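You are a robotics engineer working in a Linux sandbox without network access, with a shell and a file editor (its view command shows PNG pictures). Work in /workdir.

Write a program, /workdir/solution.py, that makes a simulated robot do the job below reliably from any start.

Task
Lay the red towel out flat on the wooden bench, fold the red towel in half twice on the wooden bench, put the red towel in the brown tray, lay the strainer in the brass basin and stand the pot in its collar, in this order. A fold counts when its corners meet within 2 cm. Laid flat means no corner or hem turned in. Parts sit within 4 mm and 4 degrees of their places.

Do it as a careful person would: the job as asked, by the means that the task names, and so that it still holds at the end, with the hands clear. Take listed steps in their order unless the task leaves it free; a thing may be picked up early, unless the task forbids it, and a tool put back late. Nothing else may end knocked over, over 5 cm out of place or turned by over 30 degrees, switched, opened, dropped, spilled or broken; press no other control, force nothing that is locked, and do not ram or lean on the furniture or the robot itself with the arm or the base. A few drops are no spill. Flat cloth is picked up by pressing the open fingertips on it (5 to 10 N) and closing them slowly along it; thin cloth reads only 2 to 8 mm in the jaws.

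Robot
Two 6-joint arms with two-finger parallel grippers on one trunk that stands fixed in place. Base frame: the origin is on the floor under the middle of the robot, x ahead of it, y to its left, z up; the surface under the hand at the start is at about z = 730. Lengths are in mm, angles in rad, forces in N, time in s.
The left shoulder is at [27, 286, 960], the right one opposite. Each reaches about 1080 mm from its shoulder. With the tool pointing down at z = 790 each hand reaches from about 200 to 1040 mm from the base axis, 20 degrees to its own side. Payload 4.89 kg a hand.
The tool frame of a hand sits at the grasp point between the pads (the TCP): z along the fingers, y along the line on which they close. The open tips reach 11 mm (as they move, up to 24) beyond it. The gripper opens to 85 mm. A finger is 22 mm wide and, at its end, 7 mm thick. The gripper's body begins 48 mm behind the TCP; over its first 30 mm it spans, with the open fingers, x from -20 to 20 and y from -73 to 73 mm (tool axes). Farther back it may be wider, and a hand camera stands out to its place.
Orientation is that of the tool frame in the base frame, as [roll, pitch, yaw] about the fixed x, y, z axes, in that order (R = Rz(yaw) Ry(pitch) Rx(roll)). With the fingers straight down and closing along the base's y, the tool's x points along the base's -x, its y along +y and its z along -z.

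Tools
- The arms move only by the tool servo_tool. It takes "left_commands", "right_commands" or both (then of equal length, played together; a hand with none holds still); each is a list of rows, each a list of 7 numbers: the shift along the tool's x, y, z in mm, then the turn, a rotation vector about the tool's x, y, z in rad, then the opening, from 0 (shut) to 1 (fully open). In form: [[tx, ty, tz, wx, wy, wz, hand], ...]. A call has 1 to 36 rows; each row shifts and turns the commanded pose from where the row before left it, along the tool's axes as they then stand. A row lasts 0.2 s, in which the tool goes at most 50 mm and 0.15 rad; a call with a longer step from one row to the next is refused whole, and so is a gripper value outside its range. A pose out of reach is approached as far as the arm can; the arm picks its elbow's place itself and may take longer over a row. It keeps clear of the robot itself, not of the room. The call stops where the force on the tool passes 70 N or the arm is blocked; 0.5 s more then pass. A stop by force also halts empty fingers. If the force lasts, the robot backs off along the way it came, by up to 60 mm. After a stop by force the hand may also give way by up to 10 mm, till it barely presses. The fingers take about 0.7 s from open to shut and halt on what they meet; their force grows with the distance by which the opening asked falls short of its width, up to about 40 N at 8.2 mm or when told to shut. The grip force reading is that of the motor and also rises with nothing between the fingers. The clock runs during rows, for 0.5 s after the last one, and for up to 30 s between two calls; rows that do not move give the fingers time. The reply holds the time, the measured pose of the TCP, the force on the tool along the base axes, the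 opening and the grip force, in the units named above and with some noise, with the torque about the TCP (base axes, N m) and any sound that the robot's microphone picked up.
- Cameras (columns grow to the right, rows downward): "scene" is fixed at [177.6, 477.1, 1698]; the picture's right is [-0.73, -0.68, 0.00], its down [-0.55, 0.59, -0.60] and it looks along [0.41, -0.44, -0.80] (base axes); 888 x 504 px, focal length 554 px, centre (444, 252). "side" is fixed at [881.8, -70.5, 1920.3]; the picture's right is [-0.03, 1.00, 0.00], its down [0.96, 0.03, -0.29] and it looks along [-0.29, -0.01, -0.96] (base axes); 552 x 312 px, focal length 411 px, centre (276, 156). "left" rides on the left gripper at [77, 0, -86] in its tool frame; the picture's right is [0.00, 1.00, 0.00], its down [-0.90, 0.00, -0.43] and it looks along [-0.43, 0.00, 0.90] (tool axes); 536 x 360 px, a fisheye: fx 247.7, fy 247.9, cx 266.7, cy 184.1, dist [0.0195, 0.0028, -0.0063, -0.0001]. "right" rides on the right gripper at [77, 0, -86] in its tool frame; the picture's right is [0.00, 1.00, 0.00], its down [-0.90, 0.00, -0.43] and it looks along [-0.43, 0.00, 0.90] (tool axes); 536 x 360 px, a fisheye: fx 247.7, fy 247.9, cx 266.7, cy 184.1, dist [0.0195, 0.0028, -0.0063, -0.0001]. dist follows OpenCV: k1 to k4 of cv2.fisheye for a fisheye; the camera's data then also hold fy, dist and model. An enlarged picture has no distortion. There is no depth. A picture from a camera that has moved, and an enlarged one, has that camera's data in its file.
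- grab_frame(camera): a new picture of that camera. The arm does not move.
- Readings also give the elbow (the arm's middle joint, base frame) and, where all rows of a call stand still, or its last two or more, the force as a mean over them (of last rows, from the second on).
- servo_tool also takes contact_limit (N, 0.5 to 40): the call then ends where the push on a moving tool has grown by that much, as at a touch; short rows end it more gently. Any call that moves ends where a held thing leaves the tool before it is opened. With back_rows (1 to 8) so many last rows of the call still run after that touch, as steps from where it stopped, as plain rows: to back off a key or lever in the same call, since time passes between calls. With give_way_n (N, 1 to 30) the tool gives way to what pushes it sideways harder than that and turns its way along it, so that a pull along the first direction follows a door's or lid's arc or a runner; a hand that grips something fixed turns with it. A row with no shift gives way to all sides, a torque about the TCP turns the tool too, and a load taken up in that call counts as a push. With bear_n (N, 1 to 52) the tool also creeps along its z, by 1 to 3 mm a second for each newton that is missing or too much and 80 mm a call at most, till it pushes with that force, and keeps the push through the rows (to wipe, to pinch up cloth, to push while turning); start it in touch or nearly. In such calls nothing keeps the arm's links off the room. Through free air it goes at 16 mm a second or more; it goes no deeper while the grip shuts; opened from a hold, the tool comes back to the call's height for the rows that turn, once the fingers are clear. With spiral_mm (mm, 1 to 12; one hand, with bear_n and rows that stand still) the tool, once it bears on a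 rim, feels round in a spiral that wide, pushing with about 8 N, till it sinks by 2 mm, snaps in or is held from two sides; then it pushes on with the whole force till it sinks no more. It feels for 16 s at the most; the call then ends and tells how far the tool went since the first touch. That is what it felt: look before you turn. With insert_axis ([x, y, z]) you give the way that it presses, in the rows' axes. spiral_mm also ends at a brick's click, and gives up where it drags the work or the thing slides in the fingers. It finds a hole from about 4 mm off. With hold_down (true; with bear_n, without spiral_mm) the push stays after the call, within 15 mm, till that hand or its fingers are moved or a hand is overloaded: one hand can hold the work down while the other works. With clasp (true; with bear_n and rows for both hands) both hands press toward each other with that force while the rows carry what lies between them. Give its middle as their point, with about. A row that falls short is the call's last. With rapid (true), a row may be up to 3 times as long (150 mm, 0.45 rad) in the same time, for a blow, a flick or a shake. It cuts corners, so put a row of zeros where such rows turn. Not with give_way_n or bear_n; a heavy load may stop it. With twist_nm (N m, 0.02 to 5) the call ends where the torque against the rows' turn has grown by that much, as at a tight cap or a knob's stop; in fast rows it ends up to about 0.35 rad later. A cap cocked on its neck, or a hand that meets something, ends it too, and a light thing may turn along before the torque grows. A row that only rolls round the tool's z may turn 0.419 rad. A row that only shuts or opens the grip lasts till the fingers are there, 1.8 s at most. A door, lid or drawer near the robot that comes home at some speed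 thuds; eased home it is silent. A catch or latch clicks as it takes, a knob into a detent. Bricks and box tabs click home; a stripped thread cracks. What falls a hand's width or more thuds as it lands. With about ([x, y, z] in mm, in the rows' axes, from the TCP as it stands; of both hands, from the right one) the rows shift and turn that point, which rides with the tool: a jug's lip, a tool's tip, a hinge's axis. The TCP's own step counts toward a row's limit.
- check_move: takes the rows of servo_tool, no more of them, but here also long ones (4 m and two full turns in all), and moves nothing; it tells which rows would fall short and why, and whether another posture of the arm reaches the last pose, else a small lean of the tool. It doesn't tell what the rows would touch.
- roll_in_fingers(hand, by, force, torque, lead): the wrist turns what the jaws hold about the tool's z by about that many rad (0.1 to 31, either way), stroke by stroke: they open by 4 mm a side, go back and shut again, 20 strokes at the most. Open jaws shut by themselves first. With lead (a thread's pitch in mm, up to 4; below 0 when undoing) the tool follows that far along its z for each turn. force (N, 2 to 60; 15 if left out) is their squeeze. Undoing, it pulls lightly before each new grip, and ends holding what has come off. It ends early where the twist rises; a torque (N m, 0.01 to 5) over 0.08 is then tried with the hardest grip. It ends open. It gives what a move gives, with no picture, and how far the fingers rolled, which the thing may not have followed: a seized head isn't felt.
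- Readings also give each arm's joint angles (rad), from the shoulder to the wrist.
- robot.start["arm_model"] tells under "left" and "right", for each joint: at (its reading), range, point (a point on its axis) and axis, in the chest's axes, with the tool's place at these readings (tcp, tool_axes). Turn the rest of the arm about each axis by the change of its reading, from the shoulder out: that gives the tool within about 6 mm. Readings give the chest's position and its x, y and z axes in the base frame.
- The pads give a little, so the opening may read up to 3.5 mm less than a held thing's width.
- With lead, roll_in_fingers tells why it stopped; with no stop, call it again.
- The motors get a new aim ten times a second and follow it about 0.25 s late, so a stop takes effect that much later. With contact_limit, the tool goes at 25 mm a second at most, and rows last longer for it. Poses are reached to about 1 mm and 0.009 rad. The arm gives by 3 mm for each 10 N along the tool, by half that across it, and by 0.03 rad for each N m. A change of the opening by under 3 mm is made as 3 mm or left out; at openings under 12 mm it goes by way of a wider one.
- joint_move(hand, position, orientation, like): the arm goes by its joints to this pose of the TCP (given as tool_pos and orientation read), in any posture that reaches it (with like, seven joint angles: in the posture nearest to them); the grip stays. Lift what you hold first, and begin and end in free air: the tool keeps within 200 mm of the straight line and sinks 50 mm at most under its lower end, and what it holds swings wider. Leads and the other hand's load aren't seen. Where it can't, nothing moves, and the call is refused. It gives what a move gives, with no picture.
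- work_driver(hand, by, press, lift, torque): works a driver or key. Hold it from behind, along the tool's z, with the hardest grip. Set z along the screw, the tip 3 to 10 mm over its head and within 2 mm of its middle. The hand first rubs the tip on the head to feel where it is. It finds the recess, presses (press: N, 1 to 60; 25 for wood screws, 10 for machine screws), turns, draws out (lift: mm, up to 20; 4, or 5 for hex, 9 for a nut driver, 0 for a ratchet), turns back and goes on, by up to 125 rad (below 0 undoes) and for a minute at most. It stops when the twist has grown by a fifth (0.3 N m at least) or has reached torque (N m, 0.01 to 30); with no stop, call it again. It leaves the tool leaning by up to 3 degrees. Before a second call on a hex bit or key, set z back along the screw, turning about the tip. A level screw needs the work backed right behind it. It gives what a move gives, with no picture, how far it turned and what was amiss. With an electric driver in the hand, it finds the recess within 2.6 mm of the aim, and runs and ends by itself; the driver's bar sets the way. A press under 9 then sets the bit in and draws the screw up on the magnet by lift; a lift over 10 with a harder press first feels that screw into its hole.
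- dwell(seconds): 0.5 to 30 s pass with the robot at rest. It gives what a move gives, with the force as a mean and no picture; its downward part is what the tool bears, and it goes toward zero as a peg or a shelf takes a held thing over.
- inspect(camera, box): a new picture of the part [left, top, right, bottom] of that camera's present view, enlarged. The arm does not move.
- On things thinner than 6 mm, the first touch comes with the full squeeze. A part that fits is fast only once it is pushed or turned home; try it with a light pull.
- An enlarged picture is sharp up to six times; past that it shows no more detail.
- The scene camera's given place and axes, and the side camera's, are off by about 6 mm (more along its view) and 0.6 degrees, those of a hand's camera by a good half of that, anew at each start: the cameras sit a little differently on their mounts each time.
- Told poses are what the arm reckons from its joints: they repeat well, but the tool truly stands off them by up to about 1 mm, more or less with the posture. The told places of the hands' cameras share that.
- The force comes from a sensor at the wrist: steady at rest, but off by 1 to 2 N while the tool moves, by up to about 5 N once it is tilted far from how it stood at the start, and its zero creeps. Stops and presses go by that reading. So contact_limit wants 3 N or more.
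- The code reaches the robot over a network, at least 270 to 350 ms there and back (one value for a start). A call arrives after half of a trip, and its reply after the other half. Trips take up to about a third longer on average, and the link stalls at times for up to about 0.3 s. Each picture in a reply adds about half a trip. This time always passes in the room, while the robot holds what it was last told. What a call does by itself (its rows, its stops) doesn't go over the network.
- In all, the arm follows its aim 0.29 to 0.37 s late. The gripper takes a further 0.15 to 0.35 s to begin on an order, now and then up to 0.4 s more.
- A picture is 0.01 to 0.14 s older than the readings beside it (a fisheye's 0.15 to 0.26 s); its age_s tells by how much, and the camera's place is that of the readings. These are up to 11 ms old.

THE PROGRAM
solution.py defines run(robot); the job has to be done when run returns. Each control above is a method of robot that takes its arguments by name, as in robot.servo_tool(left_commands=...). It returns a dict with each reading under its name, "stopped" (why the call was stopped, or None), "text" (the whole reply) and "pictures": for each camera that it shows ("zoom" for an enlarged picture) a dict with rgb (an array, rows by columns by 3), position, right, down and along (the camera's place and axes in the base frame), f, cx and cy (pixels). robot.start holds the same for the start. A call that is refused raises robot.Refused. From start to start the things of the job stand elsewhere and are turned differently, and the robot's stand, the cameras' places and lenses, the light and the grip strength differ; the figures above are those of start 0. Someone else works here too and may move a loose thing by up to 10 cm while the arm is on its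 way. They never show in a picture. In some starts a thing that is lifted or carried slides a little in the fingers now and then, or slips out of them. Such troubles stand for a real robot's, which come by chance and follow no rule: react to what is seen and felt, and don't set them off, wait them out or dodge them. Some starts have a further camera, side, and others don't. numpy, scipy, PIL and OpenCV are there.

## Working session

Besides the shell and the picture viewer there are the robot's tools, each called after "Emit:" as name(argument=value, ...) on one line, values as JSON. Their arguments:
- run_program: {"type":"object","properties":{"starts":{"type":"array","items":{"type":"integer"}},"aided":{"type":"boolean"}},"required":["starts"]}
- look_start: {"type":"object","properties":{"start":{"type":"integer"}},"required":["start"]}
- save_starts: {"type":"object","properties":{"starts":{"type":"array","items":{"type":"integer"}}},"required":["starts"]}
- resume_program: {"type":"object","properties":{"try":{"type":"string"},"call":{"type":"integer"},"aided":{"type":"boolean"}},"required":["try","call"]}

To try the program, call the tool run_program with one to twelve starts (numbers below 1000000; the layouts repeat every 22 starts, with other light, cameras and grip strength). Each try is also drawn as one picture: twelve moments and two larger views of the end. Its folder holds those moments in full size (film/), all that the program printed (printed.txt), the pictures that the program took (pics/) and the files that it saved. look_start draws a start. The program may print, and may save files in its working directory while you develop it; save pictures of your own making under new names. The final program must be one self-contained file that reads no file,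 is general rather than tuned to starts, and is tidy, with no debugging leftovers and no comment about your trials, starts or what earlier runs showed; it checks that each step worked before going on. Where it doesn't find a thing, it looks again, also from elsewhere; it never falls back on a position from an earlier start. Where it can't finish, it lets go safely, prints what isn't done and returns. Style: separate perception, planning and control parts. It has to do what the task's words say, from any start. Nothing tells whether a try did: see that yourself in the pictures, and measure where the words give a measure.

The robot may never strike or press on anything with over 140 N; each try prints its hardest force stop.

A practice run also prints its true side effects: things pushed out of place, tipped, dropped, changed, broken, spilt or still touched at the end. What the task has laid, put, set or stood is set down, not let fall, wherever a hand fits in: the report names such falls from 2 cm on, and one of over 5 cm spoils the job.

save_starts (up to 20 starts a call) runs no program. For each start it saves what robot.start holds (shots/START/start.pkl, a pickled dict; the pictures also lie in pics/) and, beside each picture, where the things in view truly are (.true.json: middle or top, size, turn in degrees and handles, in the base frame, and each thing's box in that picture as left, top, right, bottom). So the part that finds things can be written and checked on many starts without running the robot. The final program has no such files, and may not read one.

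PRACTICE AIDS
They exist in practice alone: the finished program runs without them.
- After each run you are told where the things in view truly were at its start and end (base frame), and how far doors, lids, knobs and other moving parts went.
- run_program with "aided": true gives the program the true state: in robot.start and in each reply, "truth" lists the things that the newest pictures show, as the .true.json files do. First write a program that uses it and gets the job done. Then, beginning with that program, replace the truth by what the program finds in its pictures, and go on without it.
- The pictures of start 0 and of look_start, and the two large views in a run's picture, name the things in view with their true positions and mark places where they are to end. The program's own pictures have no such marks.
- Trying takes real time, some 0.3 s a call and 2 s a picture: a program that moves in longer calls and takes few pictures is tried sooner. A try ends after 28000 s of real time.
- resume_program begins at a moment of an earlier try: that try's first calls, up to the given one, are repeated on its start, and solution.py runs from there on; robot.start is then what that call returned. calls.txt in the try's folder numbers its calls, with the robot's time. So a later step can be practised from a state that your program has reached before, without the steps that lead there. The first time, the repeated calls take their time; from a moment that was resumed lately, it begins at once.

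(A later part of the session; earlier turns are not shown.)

```bash
cd /workdir && cat src/30_reach.py src/40_control.py src/42_eyes.py src/44_scene.py src/60_brass.py
```

```text
# ---------------------------------------------------------------------------
# Planning: reach
# ---------------------------------------------------------------------------

def arm_base(hand):
    return np.array([60.0, 420.0 * SIDE[hand], 960.0])


def wrist_frame(hand, pose):
    """The wrist as seen from the arm's base, the way the arm points, and the wrist's middle axis."""
    along = pose.axes()[:, 2]
    wrist = pose.tcp() - 242 * along - arm_base(hand)
    out = direction(heading(wrist) + SIDE[hand] * np.arcsin(min(1.0, 134 / np.hypot(*wrist[:2]))))
    return wrist, out, unit(np.cross(along, [*perp(out), 0]))


def wrist_place(hand, pose):
    """How far out and how far up from the shoulder the forearm must end for this pose."""
    wrist, out, middle_axis = wrist_frame(hand, pose)
    end = wrist - 100 * middle_axis
    return end[:2] @ out, end[2]


def wrist_roll(hand, pose):
    """The angle of the arm's last joint."""
    _, out, middle_axis = wrist_frame(hand, pose)
    x, y, _ = middle_axis @ pose.axes()
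    rough = pose.yaw - heading(out)
    return rough + wrap(np.arctan2(-y, -x) - rough)


def stretch(hand, pose):
    return float(np.hypot(*wrist_place(hand, pose)))


def overreach(hand, pose):
    """1 where the pose is too far for the arm, -1 where it is too near, else 0."""
    return int(stretch(hand, pose) > 805) - int(wrist_place(hand, pose)[0] < 170)


def meets_shelf(pose, bench):
    """Whether the wrist would be as high and as far back as the shelf over the bench."""
    wrist = pose.tcp() - 242 * pose.axes()[:, 2]
    return bench is not None and wrist[2] > BENCH_Z + 610 and wrist[0] > bench.low[0] + 485


def within_reach(hand, pose, bench):
    """The same fingertip place, with the hand leant as little as brings it into reach."""
    out = unit(pose.xy - arm_base(hand)[:2])
    for _ in range(25):
        excess = int(meets_shelf(pose, bench)) or overreach(hand, pose)
        if not excess:
            break
        pose = pose.tipped(0.05 * excess * out)
    roll = wrist_roll(hand, pose)
    return pose.but(yaw=pose.yaw + np.clip(roll, -2.9, 2.9) - roll)


def easy_yaw(hand, xy):
    """The yaw at which the wrist's last joint is in the middle of its range."""
    out = xy - arm_base(hand)[:2]
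    return heading(out) + SIDE[hand] * 134 / np.linalg.norm(out)


def yaw_for(closing, near=0.0):
    """The yaw nearest to near at which the fingers close along this line."""
    return near + wrap(heading(closing) - np.pi / 2 - near, np.pi)


def untwisted(hand, poses):
    """The poses of one grip, all turned by the same half turns, so that the last joint has most room."""
    choices = [[pose.but(yaw=pose.yaw + turns * np.pi) for pose in poses] for turns in range(-2, 3)]
    return min(choices, key=lambda choice: max(abs(wrist_roll(hand, pose)) for pose in choice))


def eye_pose(xy, height, yaw=0.0, slant=0.0, lean=-0.12):
    """A pose whose camera is this high and sees xy that far ahead of straight down, past the fingers."""
    pose = Pose(np.zeros(2), 0.0, yaw, lean * direction(yaw))
    return pose.shifted(at_height(xy - height * np.tan(slant) * direction(yaw), height) - pose.camera())


# ---------------------------------------------------------------------------
# Control
# ---------------------------------------------------------------------------

def retry(times, step, recover):
    for remaining in reversed(range(times)):
        try:
            return step()
        except Trouble:
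            recover()
            if not remaining:
                raise


class Arms:
    def __init__(self, robot, bench=None):
        self.robot, self.bench = robot, bench
        self.reading = robot.start
        self.aim = {}
        for hand in HANDS:
            xy = np.array(self.reading[hand + '_tool_pos'][:2])
            self.aim[hand] = Pose(xy, 0.0, easy_yaw(hand, xy), gap=min(self.opening(hand), FULL_GAP))

    def opening(self, hand):
        return self.reading[hand + '_finger_gap']

    def holds(self, hand, width):
        self.reading = self.robot.dwell(seconds=1.0)
        return self.opening(hand) > width

    def force(self, hand):
        return np.array(self.reading[hand + '_wrist_force'])

    def pose(self, hand):
        axes = Rotation.from_euler('xyz', self.reading[hand + '_orientation']).as_matrix()
        tcp = np.array(self.reading[hand + '_tool_pos'])
        pose = self.aim[hand].but(yaw=easy_yaw(hand, tcp[:2])).with_axes(axes)
        return pose.shifted(tcp - pose.tcp())

    def poses(self, hands=HANDS):
        return {hand: self.pose(hand) for hand in hands}

    def waypoints(self, legs):
        way = {hand: [self.pose(hand)] for hand in HANDS if any(hand in leg.goals for leg in legs)}
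        for leg in legs:
            goals = {hand: within_reach(hand, goal, self.bench) for hand, goal in leg.goals.items()}
            ends = {hand: (poses[-1], goals.get(hand, poses[-1])) for hand, poses in way.items()}
            count = leg.rows
            for start, goal in ends.values():
                change = goal.vector() - start.vector()
                count = max(count, np.linalg.norm(change[:3]) / leg.step, dist(start.tcp(), goal.tcp()) / 45,
                            (abs(change[3]) + np.hypot(*change[4:6])) / 0.14)
            count = int(np.ceil(count))
            for hand, (start, goal) in ends.items():
                way[hand] += [start.toward(goal, (k + 1) / count) for k in range(count)]
        return way

    @staticmethod
    def row(start, goal):
        back = start.axes().T
        turn = Rotation.from_matrix(back @ goal.axes()).as_rotvec()
        opening = 0.0 if goal.squeeze else np.clip(goal.gap / FULL_GAP, 0, 1)
        return [float(v) for v in (*back @ (goal.tcp() - start.tcp()), *turn, opening)]

    def can_go(self, legs):
        rows = {}
        for hand, poses in self.waypoints(legs).items():
            poses = [poses[int(k)] for k in np.linspace(0, len(poses) - 1, 25)]
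            rows[hand + '_commands'] = list(map(self.row, poses, poses[1:]))
        return 'every row is in reach' in self.robot.check_move(**rows)['text']

    def go(self, *legs, **options):
        """Play the legs. Returns whether a touch that was asked for ended them."""
        way = self.waypoints([leg if isinstance(leg, Leg) else Leg(leg) for leg in legs])
        for first in range(0, max(map(len, way.values())) - 1, 36):
            part = {hand: poses[first:first + 37] for hand, poses in way.items()}
            rows = {hand + '_commands': list(map(self.row, poses, poses[1:])) for hand, poses in part.items()}
            try:
                self.reading = self.robot.servo_tool(**rows, **options)
            except self.robot.Refused as refusal:
                raise Trouble(f'a move was refused: {refusal}') from refusal
            stopped = self.reading['stopped']
            short = 'out of reach' in self.reading['text']
            self.aim.update({hand: poses[0 if stopped or short else -1] for hand, poses in part.items()})
            if stopped and 'as much as was asked' in stopped:
                return True
            if short or (stopped and 'spiral_mm' not in options):
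                raise Trouble(stopped or 'a pose was out of reach')
        return False

    def press(self, poses, newtons):
        """Set the fingertips down on the bench; returns the poses that push with that force."""
        free = {hand: self.force(hand)[2] for hand in poses}
        self.go(Leg(alter(poses, h=12), step=30), Leg(alter(poses, h=0.5), step=6))
        return {hand: pose.but(h=self.pose(hand).h + 0.3 * (self.force(hand)[2] - free[hand] - newtons))
                for hand, pose in poses.items()}


class Eyes:
    """The hand cameras. mount holds how far each sits off its told place: a shift, then a turn."""

    def __init__(self, robot, arms):
        self.robot, self.arms = robot, arms
        self.mount = {hand: np.zeros(6) for hand in HANDS}
        self.first = {hand: (robot.start['pictures'][hand], arms.pose(hand)) for hand in HANDS}

    def finished(self, hand, picture):
        return dict(remounted(picture, self.mount[hand]), clear=clear_of_fingers(picture, self.arms.pose(hand)))

    def frame(self, hand):
        return self.finished(hand, self.robot.grab_frame(camera=hand)['pictures'][hand])

    def close_up(self, hand, points):
        """An enlarged picture that takes in these points."""
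        (picture, then), now = self.first[hand], self.arms.pose(hand)
        pixels = project(picture, then.tcp() + (points - now.tcp()) @ now.axes() @ then.axes().T)
        size = np.array(picture['rgb'].shape[1::-1])
        low = np.clip(pixels.min(0), [60, 0], size - [120, 60])
        high = np.clip(pixels.max(0), low + 60, size - [60, 0])
        reply = self.robot.inspect(camera=hand, box=[int(v) for v in (*low, *high)])
        return self.finished(hand, reply['pictures']['zoom'])


class Scene:
    """Where the bench, the tray and the brass parts were last seen."""

    def __init__(self, arms, eyes):
        self.arms, self.eyes = arms, eyes
        self.bench, self.tray, self.parts = None, None, {}

    def search(self, hand, poses, finders):
        """Look from one pose after another, till each of the finders has found its thing."""
        found = dict.fromkeys(finders)
        for pose in poses:
            self.arms.go({hand: pose})
            picture = self.eyes.frame(hand)
            found = {name: found[name] or finder(picture) for name, finder in finders.items()}
            if all(found.values()):
                return found
        raise Trouble('not in sight: the ' + ', the '.join(name for name in found if not found[name]))

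    def over_bench(self, *places):
        return [eye_pose(self.bench.low + place[:2], 400, place[2]) for place in places]

    def find_bench(self):
        poses = [eye_pose(np.array(xy), 480, lean=-0.3) for xy in ((430, 330), (380, 120), (520, 540))]
        self.bench = self.arms.bench = self.search('left', poses, {'bench': find_bench})['bench']

    def find_tray(self):
        poses = self.over_bench((140, 350, 0), (250, 500, 0), (260, 300, -1))
        self.tray = self.search('right', poses, {'tray': partial(find_tray, bench=self.bench)})['tray']

    def find_parts(self, *parts):
        poses = self.over_bench((380, 350, 0), (470, 330, -1.3), (300, 480, 0), (480, 560, -1.3))
        finders = {part.name: partial(spot_part, bench=self.bench, part=part) for part in parts}
        self.parts.update(self.search('right', poses, finders))

    def survey(self):
        self.find_bench()
        self.find_parts(BASIN, STRAINER, POT)
        self.find_tray()

    def clearance(self, xy):
        return np.min([thing.clearance(xy) for thing in (self.tray, *self.parts.values())], 0)


# ---------------------------------------------------------------------------
# The job: the brass parts
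# ---------------------------------------------------------------------------

class BrassWork:
    """The right hand does all of this."""

    def __init__(self, arms, eyes, scene):
        self.arms, self.eyes, self.scene, self.parts = arms, eyes, scene, scene.parts

    def pose(self):
        return self.arms.pose('right')

    def go(self, *poses, step=44.0, rows=1, **options):
        return self.arms.go(*(Leg({'right': pose}, step, rows) for pose in poses), **options)

    def others(self, *parts):
        return [other for other in self.parts.values() if all(other.clearance(part.xy) > 0 for part in parts)]

    def pictures_of(self, part):
        pictures, middle = [], part.on_axis(part.height / 2)
        for pose in side_views(part, self.others(part), self.scene.bench):
            self.go(pose)
            pictures.append(self.eyes.close_up('right', middle + 1.5 * (part.surface() - middle)))
        return pictures

    def measured(self, part, pictures, least=0.4, may_be_upset=False):
        best = fit_part(part, pictures)
        if best.share < least and may_be_upset:
            best = max((fit_part(guess, pictures) for guess in upsets(part)), key=lambda fit: fit.share)
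        if best.share < least:
            raise Trouble(f'the {part.name} is not where it was')
        return best.part

    def hover(self, grip):
        """Bring the open hand near this grip and take a picture from there."""
        over = grip.backed(55)
        self.go(over.but(h=max(over.h, 145)), over)
        return self.eyes.frame('right')

    def calibrate(self):
        strainer = self.parts['strainer']
        pictures = [*self.pictures_of(strainer), self.hover(grip_pose(strainer, self.others(strainer)))]
        self.go(self.pose().but(h=145))
        fit = fit_part(strainer, pictures, with_mount=True)
        if fit.share < 0.5 or np.linalg.norm(fit.mount[:3]) > 20:
            raise Trouble('the strainer is not where it was')
        self.parts['strainer'], self.eyes.mount['right'] = fit.part, fit.mount

    def grip(self, part, pose):
        width = 2 * part.profile[-1][0]
        if self.go(pose, step=5, contact_limit=6):
            raise Trouble(f'the fingers met the {part.name} from above')
        self.go(pose.but(gap=width), pose.but(gap=width, squeeze=True), rows=3)
        if abs(self.arms.opening('right') - width) > 5:
            raise Trouble(f'the {part.name} was not caught')

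    def lift(self, part, z):
        """Raise the held part till its foot is at z, and level it. Returns where it then is."""
        start = self.pose()
        goal = replace(part, foot=np.array([*part.foot[:2], z]), lean=np.zeros(2))
        self.go(start.shifted([0, 0, (z - part.foot[2]) / 2]), pose_to_set(part, start, goal), step=20)
        return carried(part, start, self.pose())

    def carry(self, part, pose, others):
        start = self.pose()
        places = [*way_round(start.xy, pose.xy, part.radius, others), pose.xy]
        self.go(*(start.but(xy=xy) for xy in places), pose, step=25)

    def lower(self, pose):
        if not self.go(pose, step=3, contact_limit=5):
            raise Trouble('there is nothing to set the part on')

    def let_go(self):
        pose = self.pose().but(gap=80.0, squeeze=False)
        self.go(pose.backed(5), rows=4)
        self.go(pose.backed(50), pose.backed(50).but(h=max(pose.h + 50, 145)))

    def stand_up(self, pot):
        grip, *turning = righting(pot)
        self.measured(pot, [self.hover(grip)])
        self.grip(pot, grip)
        self.go(*(pose.but(gap=self.pose().gap, squeeze=True) for pose in turning), step=20)
        self.lower(self.pose().shifted([0, 0, -35]))
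        self.let_go()

    def set_into(self, part, base, others):
        clear = base.surface()[:, 2].max() + 4 + part.height - part.grip
        held = self.measured(self.lift(part, clear), [self.eyes.frame('right')])
        if held.foot[2] < clear - 5:
            held = self.lift(held, clear)
        seated = pose_to_set(held, self.pose(), part.seated_in(base))
        self.carry(part, seated.backed(base.height - base.seat + 6), others)
        if not still_there(self.parts['basin'], self.eyes.frame('right')):
            raise Trouble('the basin is not where it was')
        self.lower(seated.backed(-7))
        if self.pose().h > seated.h + 3:
            self.go(self.pose(), rows=3, bear_n=8, spiral_mm=5)
        if self.pose().h > seated.h + 4:
            raise Trouble(f'the {part.name} would not go into the {base.name}')
        self.let_go()

    def check_seat(self, part):
        """Look at the part in its place. If it sits askew, grip it again."""
        basin = self.parts['basin']
        pictures = self.pictures_of(basin if part is STRAINER else place_of(part, basin))
        goal = place_of(part, self.measured(basin, pictures, 0.2))
        fit = (fit_collar if part is STRAINER else fit_part)(goal, pictures)
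        if fit.share < 0.2:
            raise Trouble(f'the {part.name} is not seen in its place')
        self.parts[part.name] = fit.part
        if dist(fit.part.foot, goal.foot) > 3.2 or dist(fit.part.lean, goal.lean) > 0.06:
            grip = grip_pose(fit.part, [])
            self.hover(grip)
            self.grip(part, grip)
            raise Trouble(f'the {part.name} sits askew')

    def try_to_stack(self, part):
        self.scene.find_parts(*{BASIN, part, POT})
        if not self.eyes.mount['right'].any():
            self.calibrate()
        basin = self.parts['basin'] = self.measured(self.parts['basin'], self.pictures_of(self.parts['basin']))
        base = basin if part is STRAINER else place_of(STRAINER, basin)
        pictures = self.pictures_of(self.parts[part.name])
        loose = self.measured(self.parts[part.name], pictures, may_be_upset=True)
        if np.hypot(*loose.lean) > 0.8:
            self.stand_up(loose)
            raise Trouble(f'the {part.name} had fallen over')
        grip, others = grip_pose(loose, self.others(loose)), self.others(loose, base)
        loose = self.measured(loose, [*pictures, self.hover(grip)])
        self.grip(loose, grip)
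        taken = self.pose()
        try:
            self.set_into(loose, base, others)
            self.check_seat(part)
        except Trouble:
            if self.pose().squeeze and self.arms.holds('right', 20):
                self.go(self.pose().backed(25), step=10)
                self.carry(part, taken.backed(35), others)
                self.lower(taken.backed(-15))
            raise

    def stack(self, part):
        retry(7, partial(self.try_to_stack, part), self.let_go)
```

```bash
cd /workdir && cat src/22_towel.py src/32_cloth.py src/50_towel.py
```

```text
# ---------------------------------------------------------------------------
# Perception: the towel
# ---------------------------------------------------------------------------

def towel_mask(view):
    """The red checks and the pale stripes round them, or None where there are none."""
    light, red, yellow = view.wood()
    checks = view.morph(view.seen & (view.red > red + 0.42) & (view.yellow < yellow - 0.17), cv2.MORPH_OPEN, 2)
    stripes = view.morph(checks, cv2.MORPH_CLOSE, 12) & ~checks
    if checks.sum() * view.res ** 2 < 1000 or not stripes.any():
        return None
    pale = view.yellow < yellow + 0.6 * (np.median(view.yellow[stripes]) - yellow)
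    lit = view.light + view.red > light + red - 1.2
    mask = checks | (pale & lit & view.seen & view.morph(checks, cv2.MORPH_DILATE, 24))
    mask = view.morph(view.morph(mask, cv2.MORPH_OPEN, 1), cv2.MORPH_CLOSE, 2)
    labels, count = ndimage.label(view.morph(ndimage.binary_fill_holes(mask), cv2.MORPH_OPEN, 2))
    return labels == 1 + np.argmax(ndimage.sum(checks, labels, range(1, count + 1)))


@dataclass(eq=False)
class Tip:
    """A point of the outline that juts out. hems: how well each of its sides follows the weave."""
    index: int
    xy: np.ndarray
    sides: np.ndarray
    hems: np.ndarray

    @property
    def inward(self):
        return unit(self.sides.sum(0))

    @property
    def angle(self):
        return float(np.arccos(np.clip(self.sides[0] @ self.sides[1], -1, 1)))

    @property
    def cornerness(self):
        return float(self.hems.mean() * np.exp(-((self.angle - np.pi / 2) / 0.45) ** 2))


class Towel:
    """The towel as seen from above. The outline has a point for each mm."""

    def __init__(self, view, mask):
        self.view, self.mask = view, mask
        self.share = mask.sum() * view.res ** 2 / (LONG * SHORT)
        self.middle = view.xy[mask].mean(0)
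        self.whole = not (mask & ~ndimage.binary_erosion(view.seen, iterations=3, border_value=1)).any()
        rings = cv2.findContours(mask.astype(np.uint8), cv2.RETR_EXTERNAL, cv2.CHAIN_APPROX_NONE)[0]
        ring = ndimage.gaussian_filter1d(view.place(max(rings, key=len)[:, 0, ::-1]), 1.5, axis=0, mode='wrap')
        ring = np.vstack([ring, ring[:1]])
        run = np.r_[0, np.cumsum(np.linalg.norm(np.diff(ring, axis=0), axis=1))]
        self.outline = np.stack([np.interp(np.arange(0, run[-1]), run, axis) for axis in ring.T], 1)
        along_x, along_y = np.gradient(view.red)
        slope = (along_x + 1j * along_y) * view.morph(mask, cv2.MORPH_ERODE, 3)
        self.contrast = np.abs(slope) ** 2
        self.weave = self.contrast * np.exp(4j * np.angle(slope))
        self.tips = self.find_tips()

    def follows_weave(self, points, way):
        """1 where the checks at these points run along way or across it, -1 where on the bias."""
        weave = self.view.sample(self.weave, points).sum() / (self.view.sample(self.contrast, points).sum() + 1e-9)
        return float((weave * np.exp(-4j * heading(way))).real)

    def axes(self):
        """The two ways in which the checks run, the one nearer to x first."""
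        return direction(np.angle(self.weave.sum()) / 4 + np.array([0, np.pi / 2]))

    def corners(self):
        """Where the sides of an oblong outline meet, by [low or high end] of each of the axes."""
        axes, corners = self.axes(), np.zeros((2, 2, 2))
        for ends in np.ndindex(2, 2):
            outward = axes * (2 * np.array(ends)[:, None] - 1)
            points = self.outline @ outward.T
            inside = points[np.argmax(points.sum(1))] - points
            sides = [(inside[:, 1 - k] >= inside[:, k]) & (inside[:, 1 - k] < 50) for k in (0, 1)]
            corners[ends] = [np.median(points[side, k]) for k, side in enumerate(sides)] @ outward
        return corners

    def find_tips(self):
        ring = self.outline @ [1, 1j]
        bend = np.mean([np.angle((np.roll(ring, -k) - ring) * np.conj(ring - np.roll(ring, k))) for k in (12, 28)], 0)
        tips = []
        for index in np.flatnonzero((bend == ndimage.maximum_filter1d(bend, 41, mode='wrap')) & (bend > 0.5)):
            sides, hems = [], []
            for sign in (-1, 1):
                points = self.outline[(index + sign * np.arange(5, 40)) % len(ring)]
                way = unit(points[-8:].mean(0) - points[:8].mean(0))
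                sides.append(way)
                hems.append(self.follows_weave(points[:, None] + np.outer(np.arange(4, 18), sign * perp(way)), way))
            tips.append(Tip(index, self.outline[index], np.array(sides), np.array(hems)))
        return tips


@dataclass
class Flap:
    """A place of the outline beyond which depth mm of cloth are missing: turned in, over or under."""
    xy: np.ndarray
    outward: np.ndarray
    depth: float


class Sheet:
    """A towel that lies mostly open. Counting its checks tells which part of the cloth each outline point is."""
    CHECK = 33.5
    CHECKS = np.array([8.82, 12.32])
    HEM_PHASE = np.array([0.28, 0.19])

    def __init__(self, towel):
        self.towel = towel
        counted = sorted(((*self.count_checks(way), way) for way in towel.axes()), key=lambda item: np.ptp(item[0]))
        counts, regular, self.axes = map(np.array, zip(*counted))
        self.size = self.CHECKS * self.CHECK
        self.cloth = self.CHECK * np.stack(list(map(self.from_hem, counts, self.CHECKS, self.HEM_PHASE)), 1)
        self.regular = regular.min() > 0.33 and all(np.ptp(self.cloth, axis=0) < self.size + 35)
        self.flaps = self.find_flaps()
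        self.missing = sum(flap.depth for flap in self.flaps)
        self.worst = max((flap.depth for flap in self.flaps), default=0.0)

    def count_checks(self, way):
        """The running number of checks along way at each outline point, and how regular they are."""
        towel, view, turn = self.towel, self.towel.view, 2j * np.pi
        xy, red, inner = (layer[::3, ::3] for layer in (view.xy, view.red, view.morph(towel.mask, cv2.MORPH_ERODE, 22)))
        red = (red - red[inner].mean()) * inner
        x, y = np.moveaxis((xy - towel.middle) / 200, -1, 0)
        warps = np.stack([x ** i * y ** j for i in range(4) for j in range(4 - i)][1:], -1)
        count = xy @ way / self.CHECK
        wave = ndimage.gaussian_filter(red * np.exp(-turn * count), 5) * inner
        steps = np.concatenate([(np.roll(wave, 1, axis) * wave.conj())[inner] for axis in (0, 1)])
        terms = np.concatenate([(np.roll(warps, 1, axis) - warps)[inner] for axis in (0, 1)])
        fit = np.linalg.lstsq(terms * abs(steps)[:, None], np.angle(steps) * abs(steps), rcond=None)[0]
        count += warps @ fit / (2 * np.pi)
        wave = red * np.exp(-turn * count)
        count += (np.angle(wave.sum()) + np.angle(ndimage.gaussian_filter(wave, 7) / wave.sum())) / (2 * np.pi)
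        cells = (towel.outline - view.low).T / (3 * view.res)
        return ndimage.map_coordinates(count, cells, order=1, mode='nearest'), abs(wave.sum()) / abs(red).sum()

    @staticmethod
    def from_hem(counts, total, phase):
        """The counts from the place where the first hem must be, whichever way round the pattern lies."""
        hems = (np.floor(counts.min()) + np.arange(-5, 4)[:, None] + [phase, -(phase + total) % 1]).reshape(-1, 1)
        beyond = np.maximum(hems - counts, counts - hems - total)
        on_hem = np.maximum((abs(beyond) < 0.07).sum(1) - 60, 0)
        off_centre = abs(hems[:, 0] + total / 2 - counts.mean())
        return counts - hems[np.argmax(on_hem - (beyond > 0.12).sum(1) - off_centre)]

    def flap_at(self, place):
        """The cloth that is missing between the outline and this place on the towel's rim."""
        nearest = np.argmin(np.linalg.norm(self.cloth - place, axis=1))
        depth = -cv2.pointPolygonTest(self.cloth.astype(np.float32), tuple(map(float, place)), True)
        normal = np.trunc(2.001 * (place / self.size - 0.5))
        outward = unit(max(depth, 0) * unit(place - self.cloth[nearest]) + 6 * normal)
        rounding = 2.0 if normal.all() else 0.0
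        return Flap(self.towel.outline[nearest], outward @ self.axes, depth - rounding)

    def find_flaps(self):
        corners = self.size * [[0, 0], [0, 1], [1, 1], [1, 0], [0, 0]]
        rim = np.vstack([np.linspace(a, b, 30, endpoint=False) for a, b in zip(corners, corners[1:])])
        flaps = []
        for flap in sorted(map(self.flap_at, rim), key=lambda flap: -flap.depth):
            if flap.depth > 6 and all(dist(flap.xy, other.xy) > max(45, other.depth) for other in flaps):
                flaps.append(flap)
        return flaps


def read_sheet(towel):
    sheet = Sheet(towel) if towel.share > 0.72 else None
    return sheet if sheet and sheet.regular else None


def find_towel(picture, bench, res=1.0):
    view = Map(picture, bench.low + 3, bench.high - 3, res)
    mask = towel_mask(view) if view.seen.any() else None
    return None if mask is None else Towel(view, mask)


# ---------------------------------------------------------------------------
# Planning: the towel
# ---------------------------------------------------------------------------

TRAIL = 0.6
DIAGONAL = 425.0


@dataclass
class Leg:
    """A straight move of one or both hands, in rows of at most step mm, and no fewer than rows."""
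    goals: dict
    step: float = 44.0
    rows: int = 1


def alter(poses, **changes):
    return {hand: pose.but(**changes) for hand, pose in poses.items()}


@dataclass(frozen=True)
class Pinch:
    """One finger stands on the cloth, bite mm inward of xy; the other sweeps the edge up to it."""
    xy: np.ndarray
    inward: np.ndarray
    bite: float = 32.0
    yaw: float = 0.0

    def turned(self, near):
        return replace(self, yaw=yaw_for(self.inward, near))

    def open(self, h):
        gap = self.bite + 18
        return Pose(self.xy + self.inward * (self.bite - gap / 2), h, self.yaw, gap=gap)

    def shut(self, h):
        return Pose(self.xy + self.inward * self.bite, h, self.yaw, gap=0.0)


def best_hem(towel):
    """The two tips most likely to be the ends of one hem, a long one if possible, or None."""
    ends = far_ends(towel)
    axis = ends[1].xy - ends[0].xy
    scores = {}
    for tip, other in permutations(towel.tips, 2):
        a, b = tip.xy, other.xy
        if not 250 < dist(a, b) < 435:
            continue
        band = np.linspace(a, b, 100)[:, None] + np.outer(np.arange(-25, 26, 2), perp(unit(b - a)))
        weave = towel.follows_weave(band, b - a)
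        aside = abs((a - b) @ perp(unit(axis)))
        beside_diagonal = (np.linalg.norm(axis) > DIAGONAL and other in ends and aside > 125
                           and min(dist(a, end.xy) for end in ends) > 200)
        if beside_diagonal or (tip.cornerness > 0.35 and weave > 0.3):
            scores[tip, other] = (tip.cornerness + 0.7 * other.cornerness + 0.5 * weave + 0.5 * beside_diagonal
                                  - abs(dist(a, b) - LONG) / 300)
    return max(scores, key=scores.get, default=None)


def far_ends(towel):
    return max(combinations(towel.tips, 2), key=lambda pair: dist(pair[0].xy, pair[1].xy))


def trail_path(hand, spot):
    """Hang the towel from one hand and draw it out along the bench; its tail is then a corner."""
    way = np.array([0.0, SIDE[hand]])
    top = Pose(spot - 300 * way, 520, 0.0, -way, 0.0)
    return [Leg({hand: top}), Leg({hand: top}, rows=2),
            Leg({hand: top.but(xy=spot - 200 * way, h=440)}, step=30),
            Leg({hand: top.but(xy=spot + 245 * way, h=12, lean=-TRAIL * way)}, step=35)]


class Spread:
    """Hang the towel between both hands and lay it down toward the robot."""

    def __init__(self, pinches, spot, middle):
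        self.spot = spot
        turned_over = perp(unit(pinches[0].xy + pinches[1].xy - 2 * middle))
        given = dict(zip(HANDS, sorted(pinches, key=lambda pinch: -pinch.xy @ (0.2 * turned_over + [0, 1]))))
        turn = wrap(np.pi / 2 - heading(given['left'].xy - given['right'].xy))
        self.pinches, self.hanging, self.landing = {}, {}, {}
        for hand, pinch in given.items():
            link = unit(given[OTHER[hand]].xy - pinch.xy)
            twist = turn + wrap(heading(facing(perp(link), pinch.inward)) - heading(pinch.inward))
            slant = -SIDE[hand] * np.clip(np.arcsin(pinch.inward @ link), 0, 1.0)
            yaw, xy = yaw_for(pinch.inward), spot + [-120, 170 * SIDE[hand]]
            taking, self.hanging[hand], self.landing[hand] = untwisted(hand, [
                Pose(pinch.xy, 0.0, yaw), Pose(xy + [350, 0], 330, yaw + twist, (0.0, 0.8 * slant), 0.0),
                Pose(xy, 0.0, yaw + twist + slant, TRAIL * direction(slant), 0.0)])
            self.pinches[hand] = replace(pinch, yaw=taking.yaw)

    def both(self, poses, x, h, span):
        return {hand: pose.but(xy=self.spot + [x, SIDE[hand] * span / 2], h=h) for hand, pose in poses.items()}

    def raised(self):
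        span = dist(*(pinch.shut(0).xy for pinch in self.pinches.values()))
        return Leg(self.both(self.hanging, 60, 340, max(span - 30, 200)))

    def stretched(self):
        return Leg(self.both(self.hanging, 60, 340, 525), step=4)

    def laid(self, span):
        drop = np.clip(LONG * SHORT / (span + 25), 240, LONG)
        x, span = 20 - drop / 2, span - 12
        return [Leg(self.both(self.hanging, x + drop + 90, drop + 35, span)),
                Leg(self.both(self.hanging, x + drop + 10, drop - 15, span), step=25),
                Leg(self.both(self.landing, x + 25, 22, span), step=30),
                Leg(self.both(self.landing, x, 10, span), step=20)]


def stroke_path(hand, flap, margin):
    """One finger stands on the cloth inside the flap; opening, the other one sweeps the flap out."""
    stand = flap.xy - flap.outward * (max(flap.depth, 24) + margin)
    yaw = yaw_for(flap.outward, easy_yaw(hand, stand))

    def at(gap, h):
        half = gap / 2 + 7
        lean = 0.35 / half + half / 4000
        return {hand: Pose(stand + flap.outward * gap / 2, h + half * lean, yaw, flap.outward * lean, gap)}

    return [Leg(at(0, 45), rows=4), Leg(at(0, 12)), Leg(at(0, -1), step=6),
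            *(Leg(at(gap, -1)) for gap in np.linspace(14, 76, 10)), Leg(at(76, -1)), Leg(at(76, 45))]


def hem_to_turn(sheet):
    """Pinches at the ends of the hem by which an open towel is best laid down anew."""
    corners = [sheet.flap_at(sheet.size * ends) for ends in ((0, 0), (0, 1), (1, 1), (1, 0))]

    def cost(k):
        ends = corners[k - 1], corners[k]
        return sum(max(end.depth, 30) - end.xy[0] / 25 for end in ends) + 45 * (k % 2 == 0)

    best = min(range(4), key=cost)
    return [Pinch(end.xy, unit(unit(np.sign(sheet.axes @ (sheet.towel.middle - end.xy)) @ sheet.axes) - 0.3 * end.outward))
            for end in (corners[best - 1], corners[best])]


class Fold:
    """Carry two corners over in an arc and lay them on the two that face them."""

    def __init__(self, corners, goals, layers):
        self.pinches, self.ends, self.curls = {}, {}, []
        for k, hand in enumerate(HANDS):
            way, hem = unit(goals[k] - corners[k]), unit(corners[1 - k] - corners[k])
            if layers == 1:
                pinch, back = Pinch(corners[k], unit(hem + way), 29).turned(0.0), unit(hem - way)
                twist = wrap(heading(-back) - heading(pinch.inward))
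                start, end = untwisted(hand, [pinch.shut(0), Pose(goals[k] + 27 * back, 10, pinch.yaw + twist, TRAIL * back, 0.0)])
                self.curls.append(Flap(goals[k], -back, 45))
            else:
                pinch = Pinch(corners[k] + 4 * hem, way, 32).turned(heading(hem))
                start, end = pinch.shut(0), Pose(goals[k] + 4 * hem - 28 * way, 15, pinch.yaw, -TRAIL * way, 0.0)
                self.curls.append(Flap(goals[k] + 14 * hem, way, 45))
            self.pinches[hand], self.ends[hand] = replace(pinch, yaw=start.yaw), end

    def poses(self, share):
        poses = {}
        for hand, pinch in self.pinches.items():
            start, end = pinch.shut(0), self.ends[hand]
            pose = start.toward(end, 0.3 - 0.3 * np.cos(np.pi * share) + 0.4 * share)
            poses[hand] = pose.but(h=pose.h + 0.42 * dist(start.xy, end.xy) * np.sin(np.pi * share),
                                   lean=end.lean * max(0, 2 * share - 1))
        return poses

    def legs(self, count=12):
        return [Leg(self.poses((k + 1) / count)) for k in range(count)]

    def strain(self):
        """How far an arm must stretch; the pinch, which has to be upright, counts for more."""
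        return max(stretch(hand, pose.but(lean=(0, 0))) + extra
                   for share, extra in ((0, 40), (1, 0)) for hand, pose in self.poses(share).items())


def ways_to_fold(corners, axis, layers):
    """The four ways of halving an oblong along this axis, the easiest first."""
    ends = np.moveaxis(corners, axis, 0)
    return sorted((Fold(*ends[::first, ::left], layers) for first in (1, -1) for left in (1, -1)), key=Fold.strain)


# ---------------------------------------------------------------------------
# The job: the towel
# ---------------------------------------------------------------------------

class TowelWork:
    def __init__(self, arms, eyes, bench, spot):
        self.arms, self.eyes, self.bench, self.spot = arms, eyes, bench, spot
        self.parked = {hand: Pose(spot + [-60, SIDE[hand] * 470], 250) for hand in HANDS}

    def look_from(self, xy, yaw=0.0):
        self.arms.go({'left': eye_pose(xy, 500, yaw), 'right': self.parked['right']})
        return find_towel(self.eyes.close_up('left', circle(xy, 330)), self.bench)

    def look(self, xy=None):
        towel = self.look_from(self.spot if xy is None else xy)
        for yaw in (0.0, np.pi / 2, -np.pi / 2):
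            if towel and not towel.whole:
                towel = self.look_from((towel.outline.min(0) + towel.outline.max(0)) / 2, yaw)
        if not towel:
            raise Trouble('the towel is not in sight')
        return towel

    def holding(self, hands):
        return all(self.arms.opening(hand) > 1.0 for hand in hands)

    def let_go(self, hands):
        poses = alter(self.arms.poses(hands), gap=24.0)
        self.arms.go(Leg(poses, rows=3), {hand: pose.shifted(-70 * pose.axes()[:, 2]) for hand, pose in poses.items()})

    def recover(self):
        """Set down whatever is still held, and get the hands off the cloth."""
        arms = self.arms
        poses = {hand: pose for hand, pose in arms.poses().items() if arms.opening(hand) < 15 or pose.h < 40}
        if poses:
            shift = self.spot - np.mean([pose.xy for pose in poses.values()], 0)
            if any(pose.h > 40 for pose in poses.values()):
                arms.go({hand: pose.but(xy=pose.xy + shift, h=35, lean=(0, 0), gap=0.0) for hand, pose in poses.items()})
            self.let_go(poses)

    def hand_for(self, xy):
        return 'right' if stretch('left', Pose(xy, 0.0)) > 770 else 'left'

    def take(self, pinches):
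        arms = self.arms
        above = {hand: pinch.open(110) for hand, pinch in pinches.items()}
        arms.go({**self.parked, **above})
        down = arms.press(above, 8)
        arms.go(down, Leg({hand: pinch.shut(down[hand].h) for hand, pinch in pinches.items()}, rows=8),
                {hand: pinch.shut(8) for hand, pinch in pinches.items()})
        if not self.holding(pinches):
            raise Trouble('the cloth was not caught')

    def trail(self, tip):
        pinch = Pinch(tip.xy, tip.inward).turned(0.0)
        hand = self.hand_for(tip.xy)
        self.take({hand: pinch})
        self.arms.go({hand: pinch.shut(120)}, *trail_path(hand, np.minimum(self.spot, self.bench.high - 310)))
        self.let_go([hand])

    def spread(self, towel, tips):
        arms, plan = self.arms, Spread([Pinch(tip.xy, tip.inward) for tip in tips], self.spot, towel.middle)
        self.take(plan.pinches)
        arms.go(alter(arms.poses(), h=90), plan.raised())
        arms.go(plan.stretched(), contact_limit=4)
        arms.go(*plan.laid(dist(arms.pose('left').xy, arms.pose('right').xy)))
        self.let_go(HANDS)

    def turn_over(self, sheet):
        arms, plan = self.arms, Spread(hem_to_turn(sheet), self.spot, sheet.towel.middle)
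        self.take(plan.pinches)
        arms.go(alter(arms.poses(), h=90), *plan.laid(dist(arms.pose('left').xy, arms.pose('right').xy) + 12))
        self.let_go(HANDS)

    def unfold(self, towel):
        hem, ends = best_hem(towel), far_ends(towel)
        if hem or dist(ends[0].xy, ends[1].xy) > DIAGONAL:
            self.spread(towel, hem or ends)
        else:
            self.trail(max(towel.tips, key=lambda tip: dist(tip.xy, self.last_held) + 150 * max(0, tip.cornerness - 0.15)))
            self.last_held = min(self.arms.poses().values(), key=lambda pose: pose.h).xy

    def smooth(self, flaps, margin=18):
        for hand in HANDS:
            legs = [leg for flap in flaps if self.hand_for(flap.xy) == hand for leg in stroke_path(hand, flap, margin)]
            if legs:
                self.arms.go({**self.parked, **alter(legs[0].goals, h=100)}, *legs)

    def ready_to_fold(self, sheet):
        return sheet.worst < 10 and abs(sheet.axes[1][1]) > 0.95 and dist(sheet.towel.middle, self.spot) < 60

    def smooth_out(self, towel):
        """Stroke out the flaps for as long as that helps: those that lie underneath stay."""
        sheet = read_sheet(towel)
        for margin in (16, 24, 16, 24):
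            if not sheet or not sheet.flaps:
                break
            before, flaps = sheet, sheet.flaps[:4]
            self.smooth(flaps, margin)
            towel = self.look()
            sheet = read_sheet(towel)
            if sheet and (sheet.worst < 8 or before.missing - sheet.missing < 0.3 * sum(flap.depth for flap in flaps)):
                break
        return towel

    def lay_flat(self, towel):
        self.last_held, turned = towel.middle, False
        for _ in range(14):
            try:
                sheet = read_sheet(towel)
                if sheet and (turned or sheet.worst < 35):
                    towel = self.smooth_out(towel)
                    sheet = read_sheet(towel)
                if sheet and self.ready_to_fold(sheet):
                    return towel
                turned = sheet is not None
                self.turn_over(sheet) if sheet else self.unfold(towel)
            except Trouble:
                self.recover()
            towel = self.look()
        raise Trouble('the towel would not lie flat')

    def fold(self, corners, axis, layers):
        arms = self.arms
        for plan in ways_to_fold(corners, axis, layers):
            if arms.can_go([Leg(alter(plan.poses(0), h=110)), Leg(plan.poses(0)), *plan.legs()]):
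                self.take(plan.pinches)
                arms.go(*plan.legs())
                self.let_go(HANDS)
                return plan
        raise Trouble('the towel lies where it cannot be folded')
```

```bash
cd /workdir && cat dev/debug.py dev/setup.py dev/e19.py dev/e22.py dev/mk.sh dev/bl.sh dev/show.py dev/calls.sh; ls runs | tail -15; du -sh runs; df -h . | tail -1
```

```text
# ---- development hooks ----
import pickle, time
class Spy:
    def __init__(s, robot):
        s.r = robot; s.start = robot.start; s.Refused = robot.Refused; s.n = 0; s.truth = {}; s.state = robot.start; s.tag = ''; s.log = open('log.txt', 'w'); s.t0 = time.time(); s.note(robot.start)
        for cam in ('left', 'right', 'scene'):
            if cam not in s.start.setdefault('pictures', {}):
                o = robot.grab_frame(camera=cam); s.start['pictures'].update(o['pictures'])
                for t in o.get('truth') or []: s.truth[t['name']] = t
        if 'left_tool_pos' not in s.start:
            o = robot.dwell(seconds=.5); s.start.update({k: v for k, v in o.items() if k != 'pictures'})
    def note(s, o):
        for t in o.get('truth') or []: s.truth[t['name']] = t
        if 'left_tool_pos' in o: s.state = o
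        for k, p in (o.get('pictures') or {}).items():
            if o is s.start: break
            s.n += 1
            pickle.dump(dict(p, truth=dict(s.truth), state={k: v for k, v in s.state.items() if k not in ('pictures', 'truth')}), open(f'p{s.n:03d}_{s.tag}.pkl', 'wb'))
            t = s.truth.get('red towel', {})
            s.say(f'pic {s.n} {s.tag}', np.array(t.get('own_corners', []), int).tolist(), t.get('lies_open'), t.get('top_z'))
        return o
    def say(s, *a): print(*a, file=s.log, flush=True)
    def __getattr__(s, name):
        def call(**k):
            o = s.note(getattr(s.r, name)(**k))
            if name == 'servo_tool':
                ex = ' | '.join(l[:260] for l in o['text'].split('\n') if not l.startswith(('left_', 'right_', 'time', 'chest', 'left joints', 'right joints', 'truth')))
                s.say(f"  [{time.time()-s.t0:.0f}] t={o['time']}", *[f"{h[0]} {np.round(np.array(o[h+'_tool_pos'])-[0,0,730],1).tolist()} F{o[h+'_wrist_force']} g{o[h+'_finger_gap']}" for h in HANDS if h+'_commands' in k], ex)
            if name == 'servo_tool' and 'reach' in o['text']: s.say('   joints', o['left_joint angles'], o['right_joint angles'])
            if name == 'check_move': s.say('check', o['text'][:400].replace('\n', ' | '))
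            return o
        return call
_run = run
def run(robot):
    global SPY
    SPY = Spy(robot)
    try: _run(SPY)
    except Exception as e:
        import traceback; SPY.say(traceback.format_exc()); print('EXC', repr(e)[:150])
def corners(): return np.array(SPY.truth['red towel']['own_corners'])
def pic(cam, box=None, tag=''):
    SPY.tag = tag
    o = SPY.grab_frame(camera=cam) if box is None else SPY.inspect(camera=cam, box=[int(v) for v in box])
    return next(iter(o['pictures'].values()))
def _tagged(cls, names):
    for n in names:
        def mk(f, n):
            def g(self, *a, **k):
                SPY.tag = n; SPY.say('==', n)
                try: return f(self, *a, **k)
                except Trouble as e: SPY.tag = n+'X'; SPY.say('!!', n, e); raise
            return g
        if hasattr(cls, n): setattr(cls, n, mk(getattr(cls, n), n))
_tagged(TowelWork, ['trail', 'spread', 'smooth', 'turn_over', 'fold', 'stow'])

_tagged(BrassWork, ['try_to_stack', 'calibrate', 'grip', 'set_into', 'check_seat', 'stand_up'])
_tagged(Scene, ['find_bench', 'find_tray', 'find_parts'])
_NAMES = {'basin': 'brass basin', 'strainer': 'brass strainer', 'pot': 'brass water pot'}
def _fit(f):
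    def g(part, pictures, **k):
        r = f(part, pictures, **k); q = r.part; t = SPY.truth.get(_NAMES[q.name]); c = q.on_axis(q.height/2)
        SPY.say('fit', q.name, len(pictures), c.round(1), 'lean', np.degrees(q.lean).round(1), 'dfoot', (q.foot-part.foot).round(1), 'share %.2f' % r.share, t and ((c-t['centre']).round(1).tolist(), t['tilt']))
        return r
    return g
fit_part, fit_collar = _fit(fit_part), _fit(fit_collar)
def setup(robot, cal=True):
    T = SPY.truth
    if 'wooden bench' not in T: pic('left', None, 'cal')
    bx, by, _ = T['wooden bench']['top']; bench = Bench([bx, by]-BENCH_SIZE/2, [bx, by]+BENCH_SIZE/2)
    W = np.array([max(bench.low[0]+230, 580), np.clip(50, by+200, by+360)])
    a = Arms(robot, bench); eyes = Eyes(robot, a)
    w = TowelWork(a, eyes, bench, W)
    c = np.array(T['red towel']['centre'][:2]) if 'red towel' in T else np.array([bx-100, by+430])
    if cal:
        SPY.tag = 'cal'
        t1, t2 = w.look_from(c, -np.pi/2), w.look_from(c, np.pi/2)
        off = (t2.middle-t1.middle)/2; R = a.pose('left').axes() @ np.array([[0, 1, 0], [-0.9, 0, -0.43], [-0.43, 0, 0.9]]).T
        eyes.mount['left'][:3] = R.T @ [*-off, 0]; SPY.truth['mount'] = eyes.mount
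    SPY.tag = 'look'
    return w, c
def near(w, xy, yaw, hand='left', d=130, lean=.55):
    a = w.arms; P = Pose(np.zeros(2), 0, yaw, lean*direction(yaw))
    ray = P.axes() @ unit([-.12, 0, 1]); P = P.shifted(np.array([*xy, 735]) - (d+75)*ray - P.camera())
    a.go({hand: P.but(h=P.h+60)}, {hand: P}); SPY.tag = 'z'; return w.eyes.close_up(hand, circle(xy, 45, 5))
def run(robot):
    w, c = setup(robot)
    t = w.lay_flat(w.look(c)); print('flat', SPY.n, SPY.state['time'], SPY.truth['red towel']['lies_open'])
    for axis, layers in ((1, 1), (0, 2)):
        p = w.fold(t.corners(), axis, layers); t = w.look(); w.smooth(p.curls); t = w.look()
def run(robot):
    a = Arms(robot); eyes = Eyes(robot, a); scene = Scene(a, eyes); scene.find_bench(); SPY.truth['mount'] = eyes.mount
    b = BrassWork(a, eyes, scene); b.stack(STRAINER); b.stack(POT)
#!/bin/bash
cd /workdir; cat src/*.py "$@" dev/debug.py > solution.py; python3 -m py_compile solution.py
#!/bin/bash
# brief brass log
for d in "$@"; do echo "--- $d"; grep -E '^fit (pot|strainer) 1|^!! try|stopped|== stand|Error|spiral' /workdir/runs/$d/log.txt | sed 's/stopped in row//; s/(right hand): the force on the tool changed by as much as was asked.*/touch/; s/; the commanded.*//' | cut -c1-${W:-170}; done
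import sys,glob,os,pickle
for f in sorted(glob.glob('/workdir/src/*.py')): exec(open(f).read())
sys.path.insert(0,'/workdir/dev')
from mont import mont
def load(f):
    p=pickle.load(open(f,'rb')); T=p['truth']; b=np.array(T['wooden bench']['top'][:2])
    if 'mount' in T: p=remounted(p,T['mount']['left'])
    return p,T,Bench(b-BENCH_SIZE/2,b+BENCH_SIZE/2)
def draw(f, half=int(os.environ.get("HALF",270)), extra=None):
    p,T,bench=load(f); t=find_towel(p,bench)
    im=t.view.rgb[...,::-1].copy(); px=lambda q: tuple(int(round(v)) for v in (np.array(q[:2])-t.view.low)[::-1])
    cv2.polylines(im,[np.round((t.outline-t.view.low)[:,::-1]).astype(np.int32)],True,(255,255,0),1)
    tw=T.get('red towel',{})
    for i,k in enumerate(tw.get('own_corners',[])): cv2.circle(im,px(k),7,(255,0,0) if i%2 else (255,0,255),2)
    for k in (t.tips if t.share<.72 else []):
        cv2.circle(im,px(k.xy),3,(0,255,0),-1); cv2.putText(im,f'{k.hems[0]*10:.0f},{k.hems[1]*10:.0f}'.replace('-0','0'),px(k.xy-k.inward*22+[6,-16]),0,.6,(0,0,0),2)
    sh=read_sheet(t)
    if sh:
        for fl in sh.flaps: cv2.arrowedLine(im,px(fl.xy-fl.outward*(fl.depth+14)),px(fl.xy+fl.outward*fl.depth),(255,255,255),2); cv2.putText(im,f'{fl.depth:.0f}',px(fl.xy+fl.outward*(fl.depth+14)+[6,-10]),0,.7,(255,0,0),2)
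    if extra: extra(im,px,t,bench)
    c=px((t.outline.min(0)+t.outline.max(0))/2)
    return cv2.getRectSubPix(im,(2*half,int(1.7*half)),c), f"{f.split('/')[-2][4:]} {os.path.basename(f)[1:-4]} a{t.share*100:.0f} o{tw.get('lies_open')} z{tw.get('top_z',730)-730:.0f}"
if __name__=='__main__':
    r=[draw(f) for f in sys.argv[3:]]
    cv2.imwrite('/workdir/dev/m.png',mont([x[0] for x in r],int(sys.argv[1]),int(sys.argv[2]),labels=[x[1] for x in r]))
#!/bin/bash
# picture number -> call number
for d in "$@"; do echo -n "$d: "; paste -d= <(ls /workdir/runs/$d/p*.pkl | xargs -n1 basename | sed 's/.pkl//;s/^p0*//') <(grep -E 'inspect|grab_frame' /workdir/runs/$d/calls.txt | awk '{print $1}') | tr '\n' ' '; echo; done
031_start54
031_start59
031_start61
031_start67
032_start54
033_start100
033_start101
033_start102
033_start103
033_start104
033_start105
033_start106
033_start107
033_start108
033_start54
1.8G	runs
/dev/vda        252G  3.4G   78G   5% /
```

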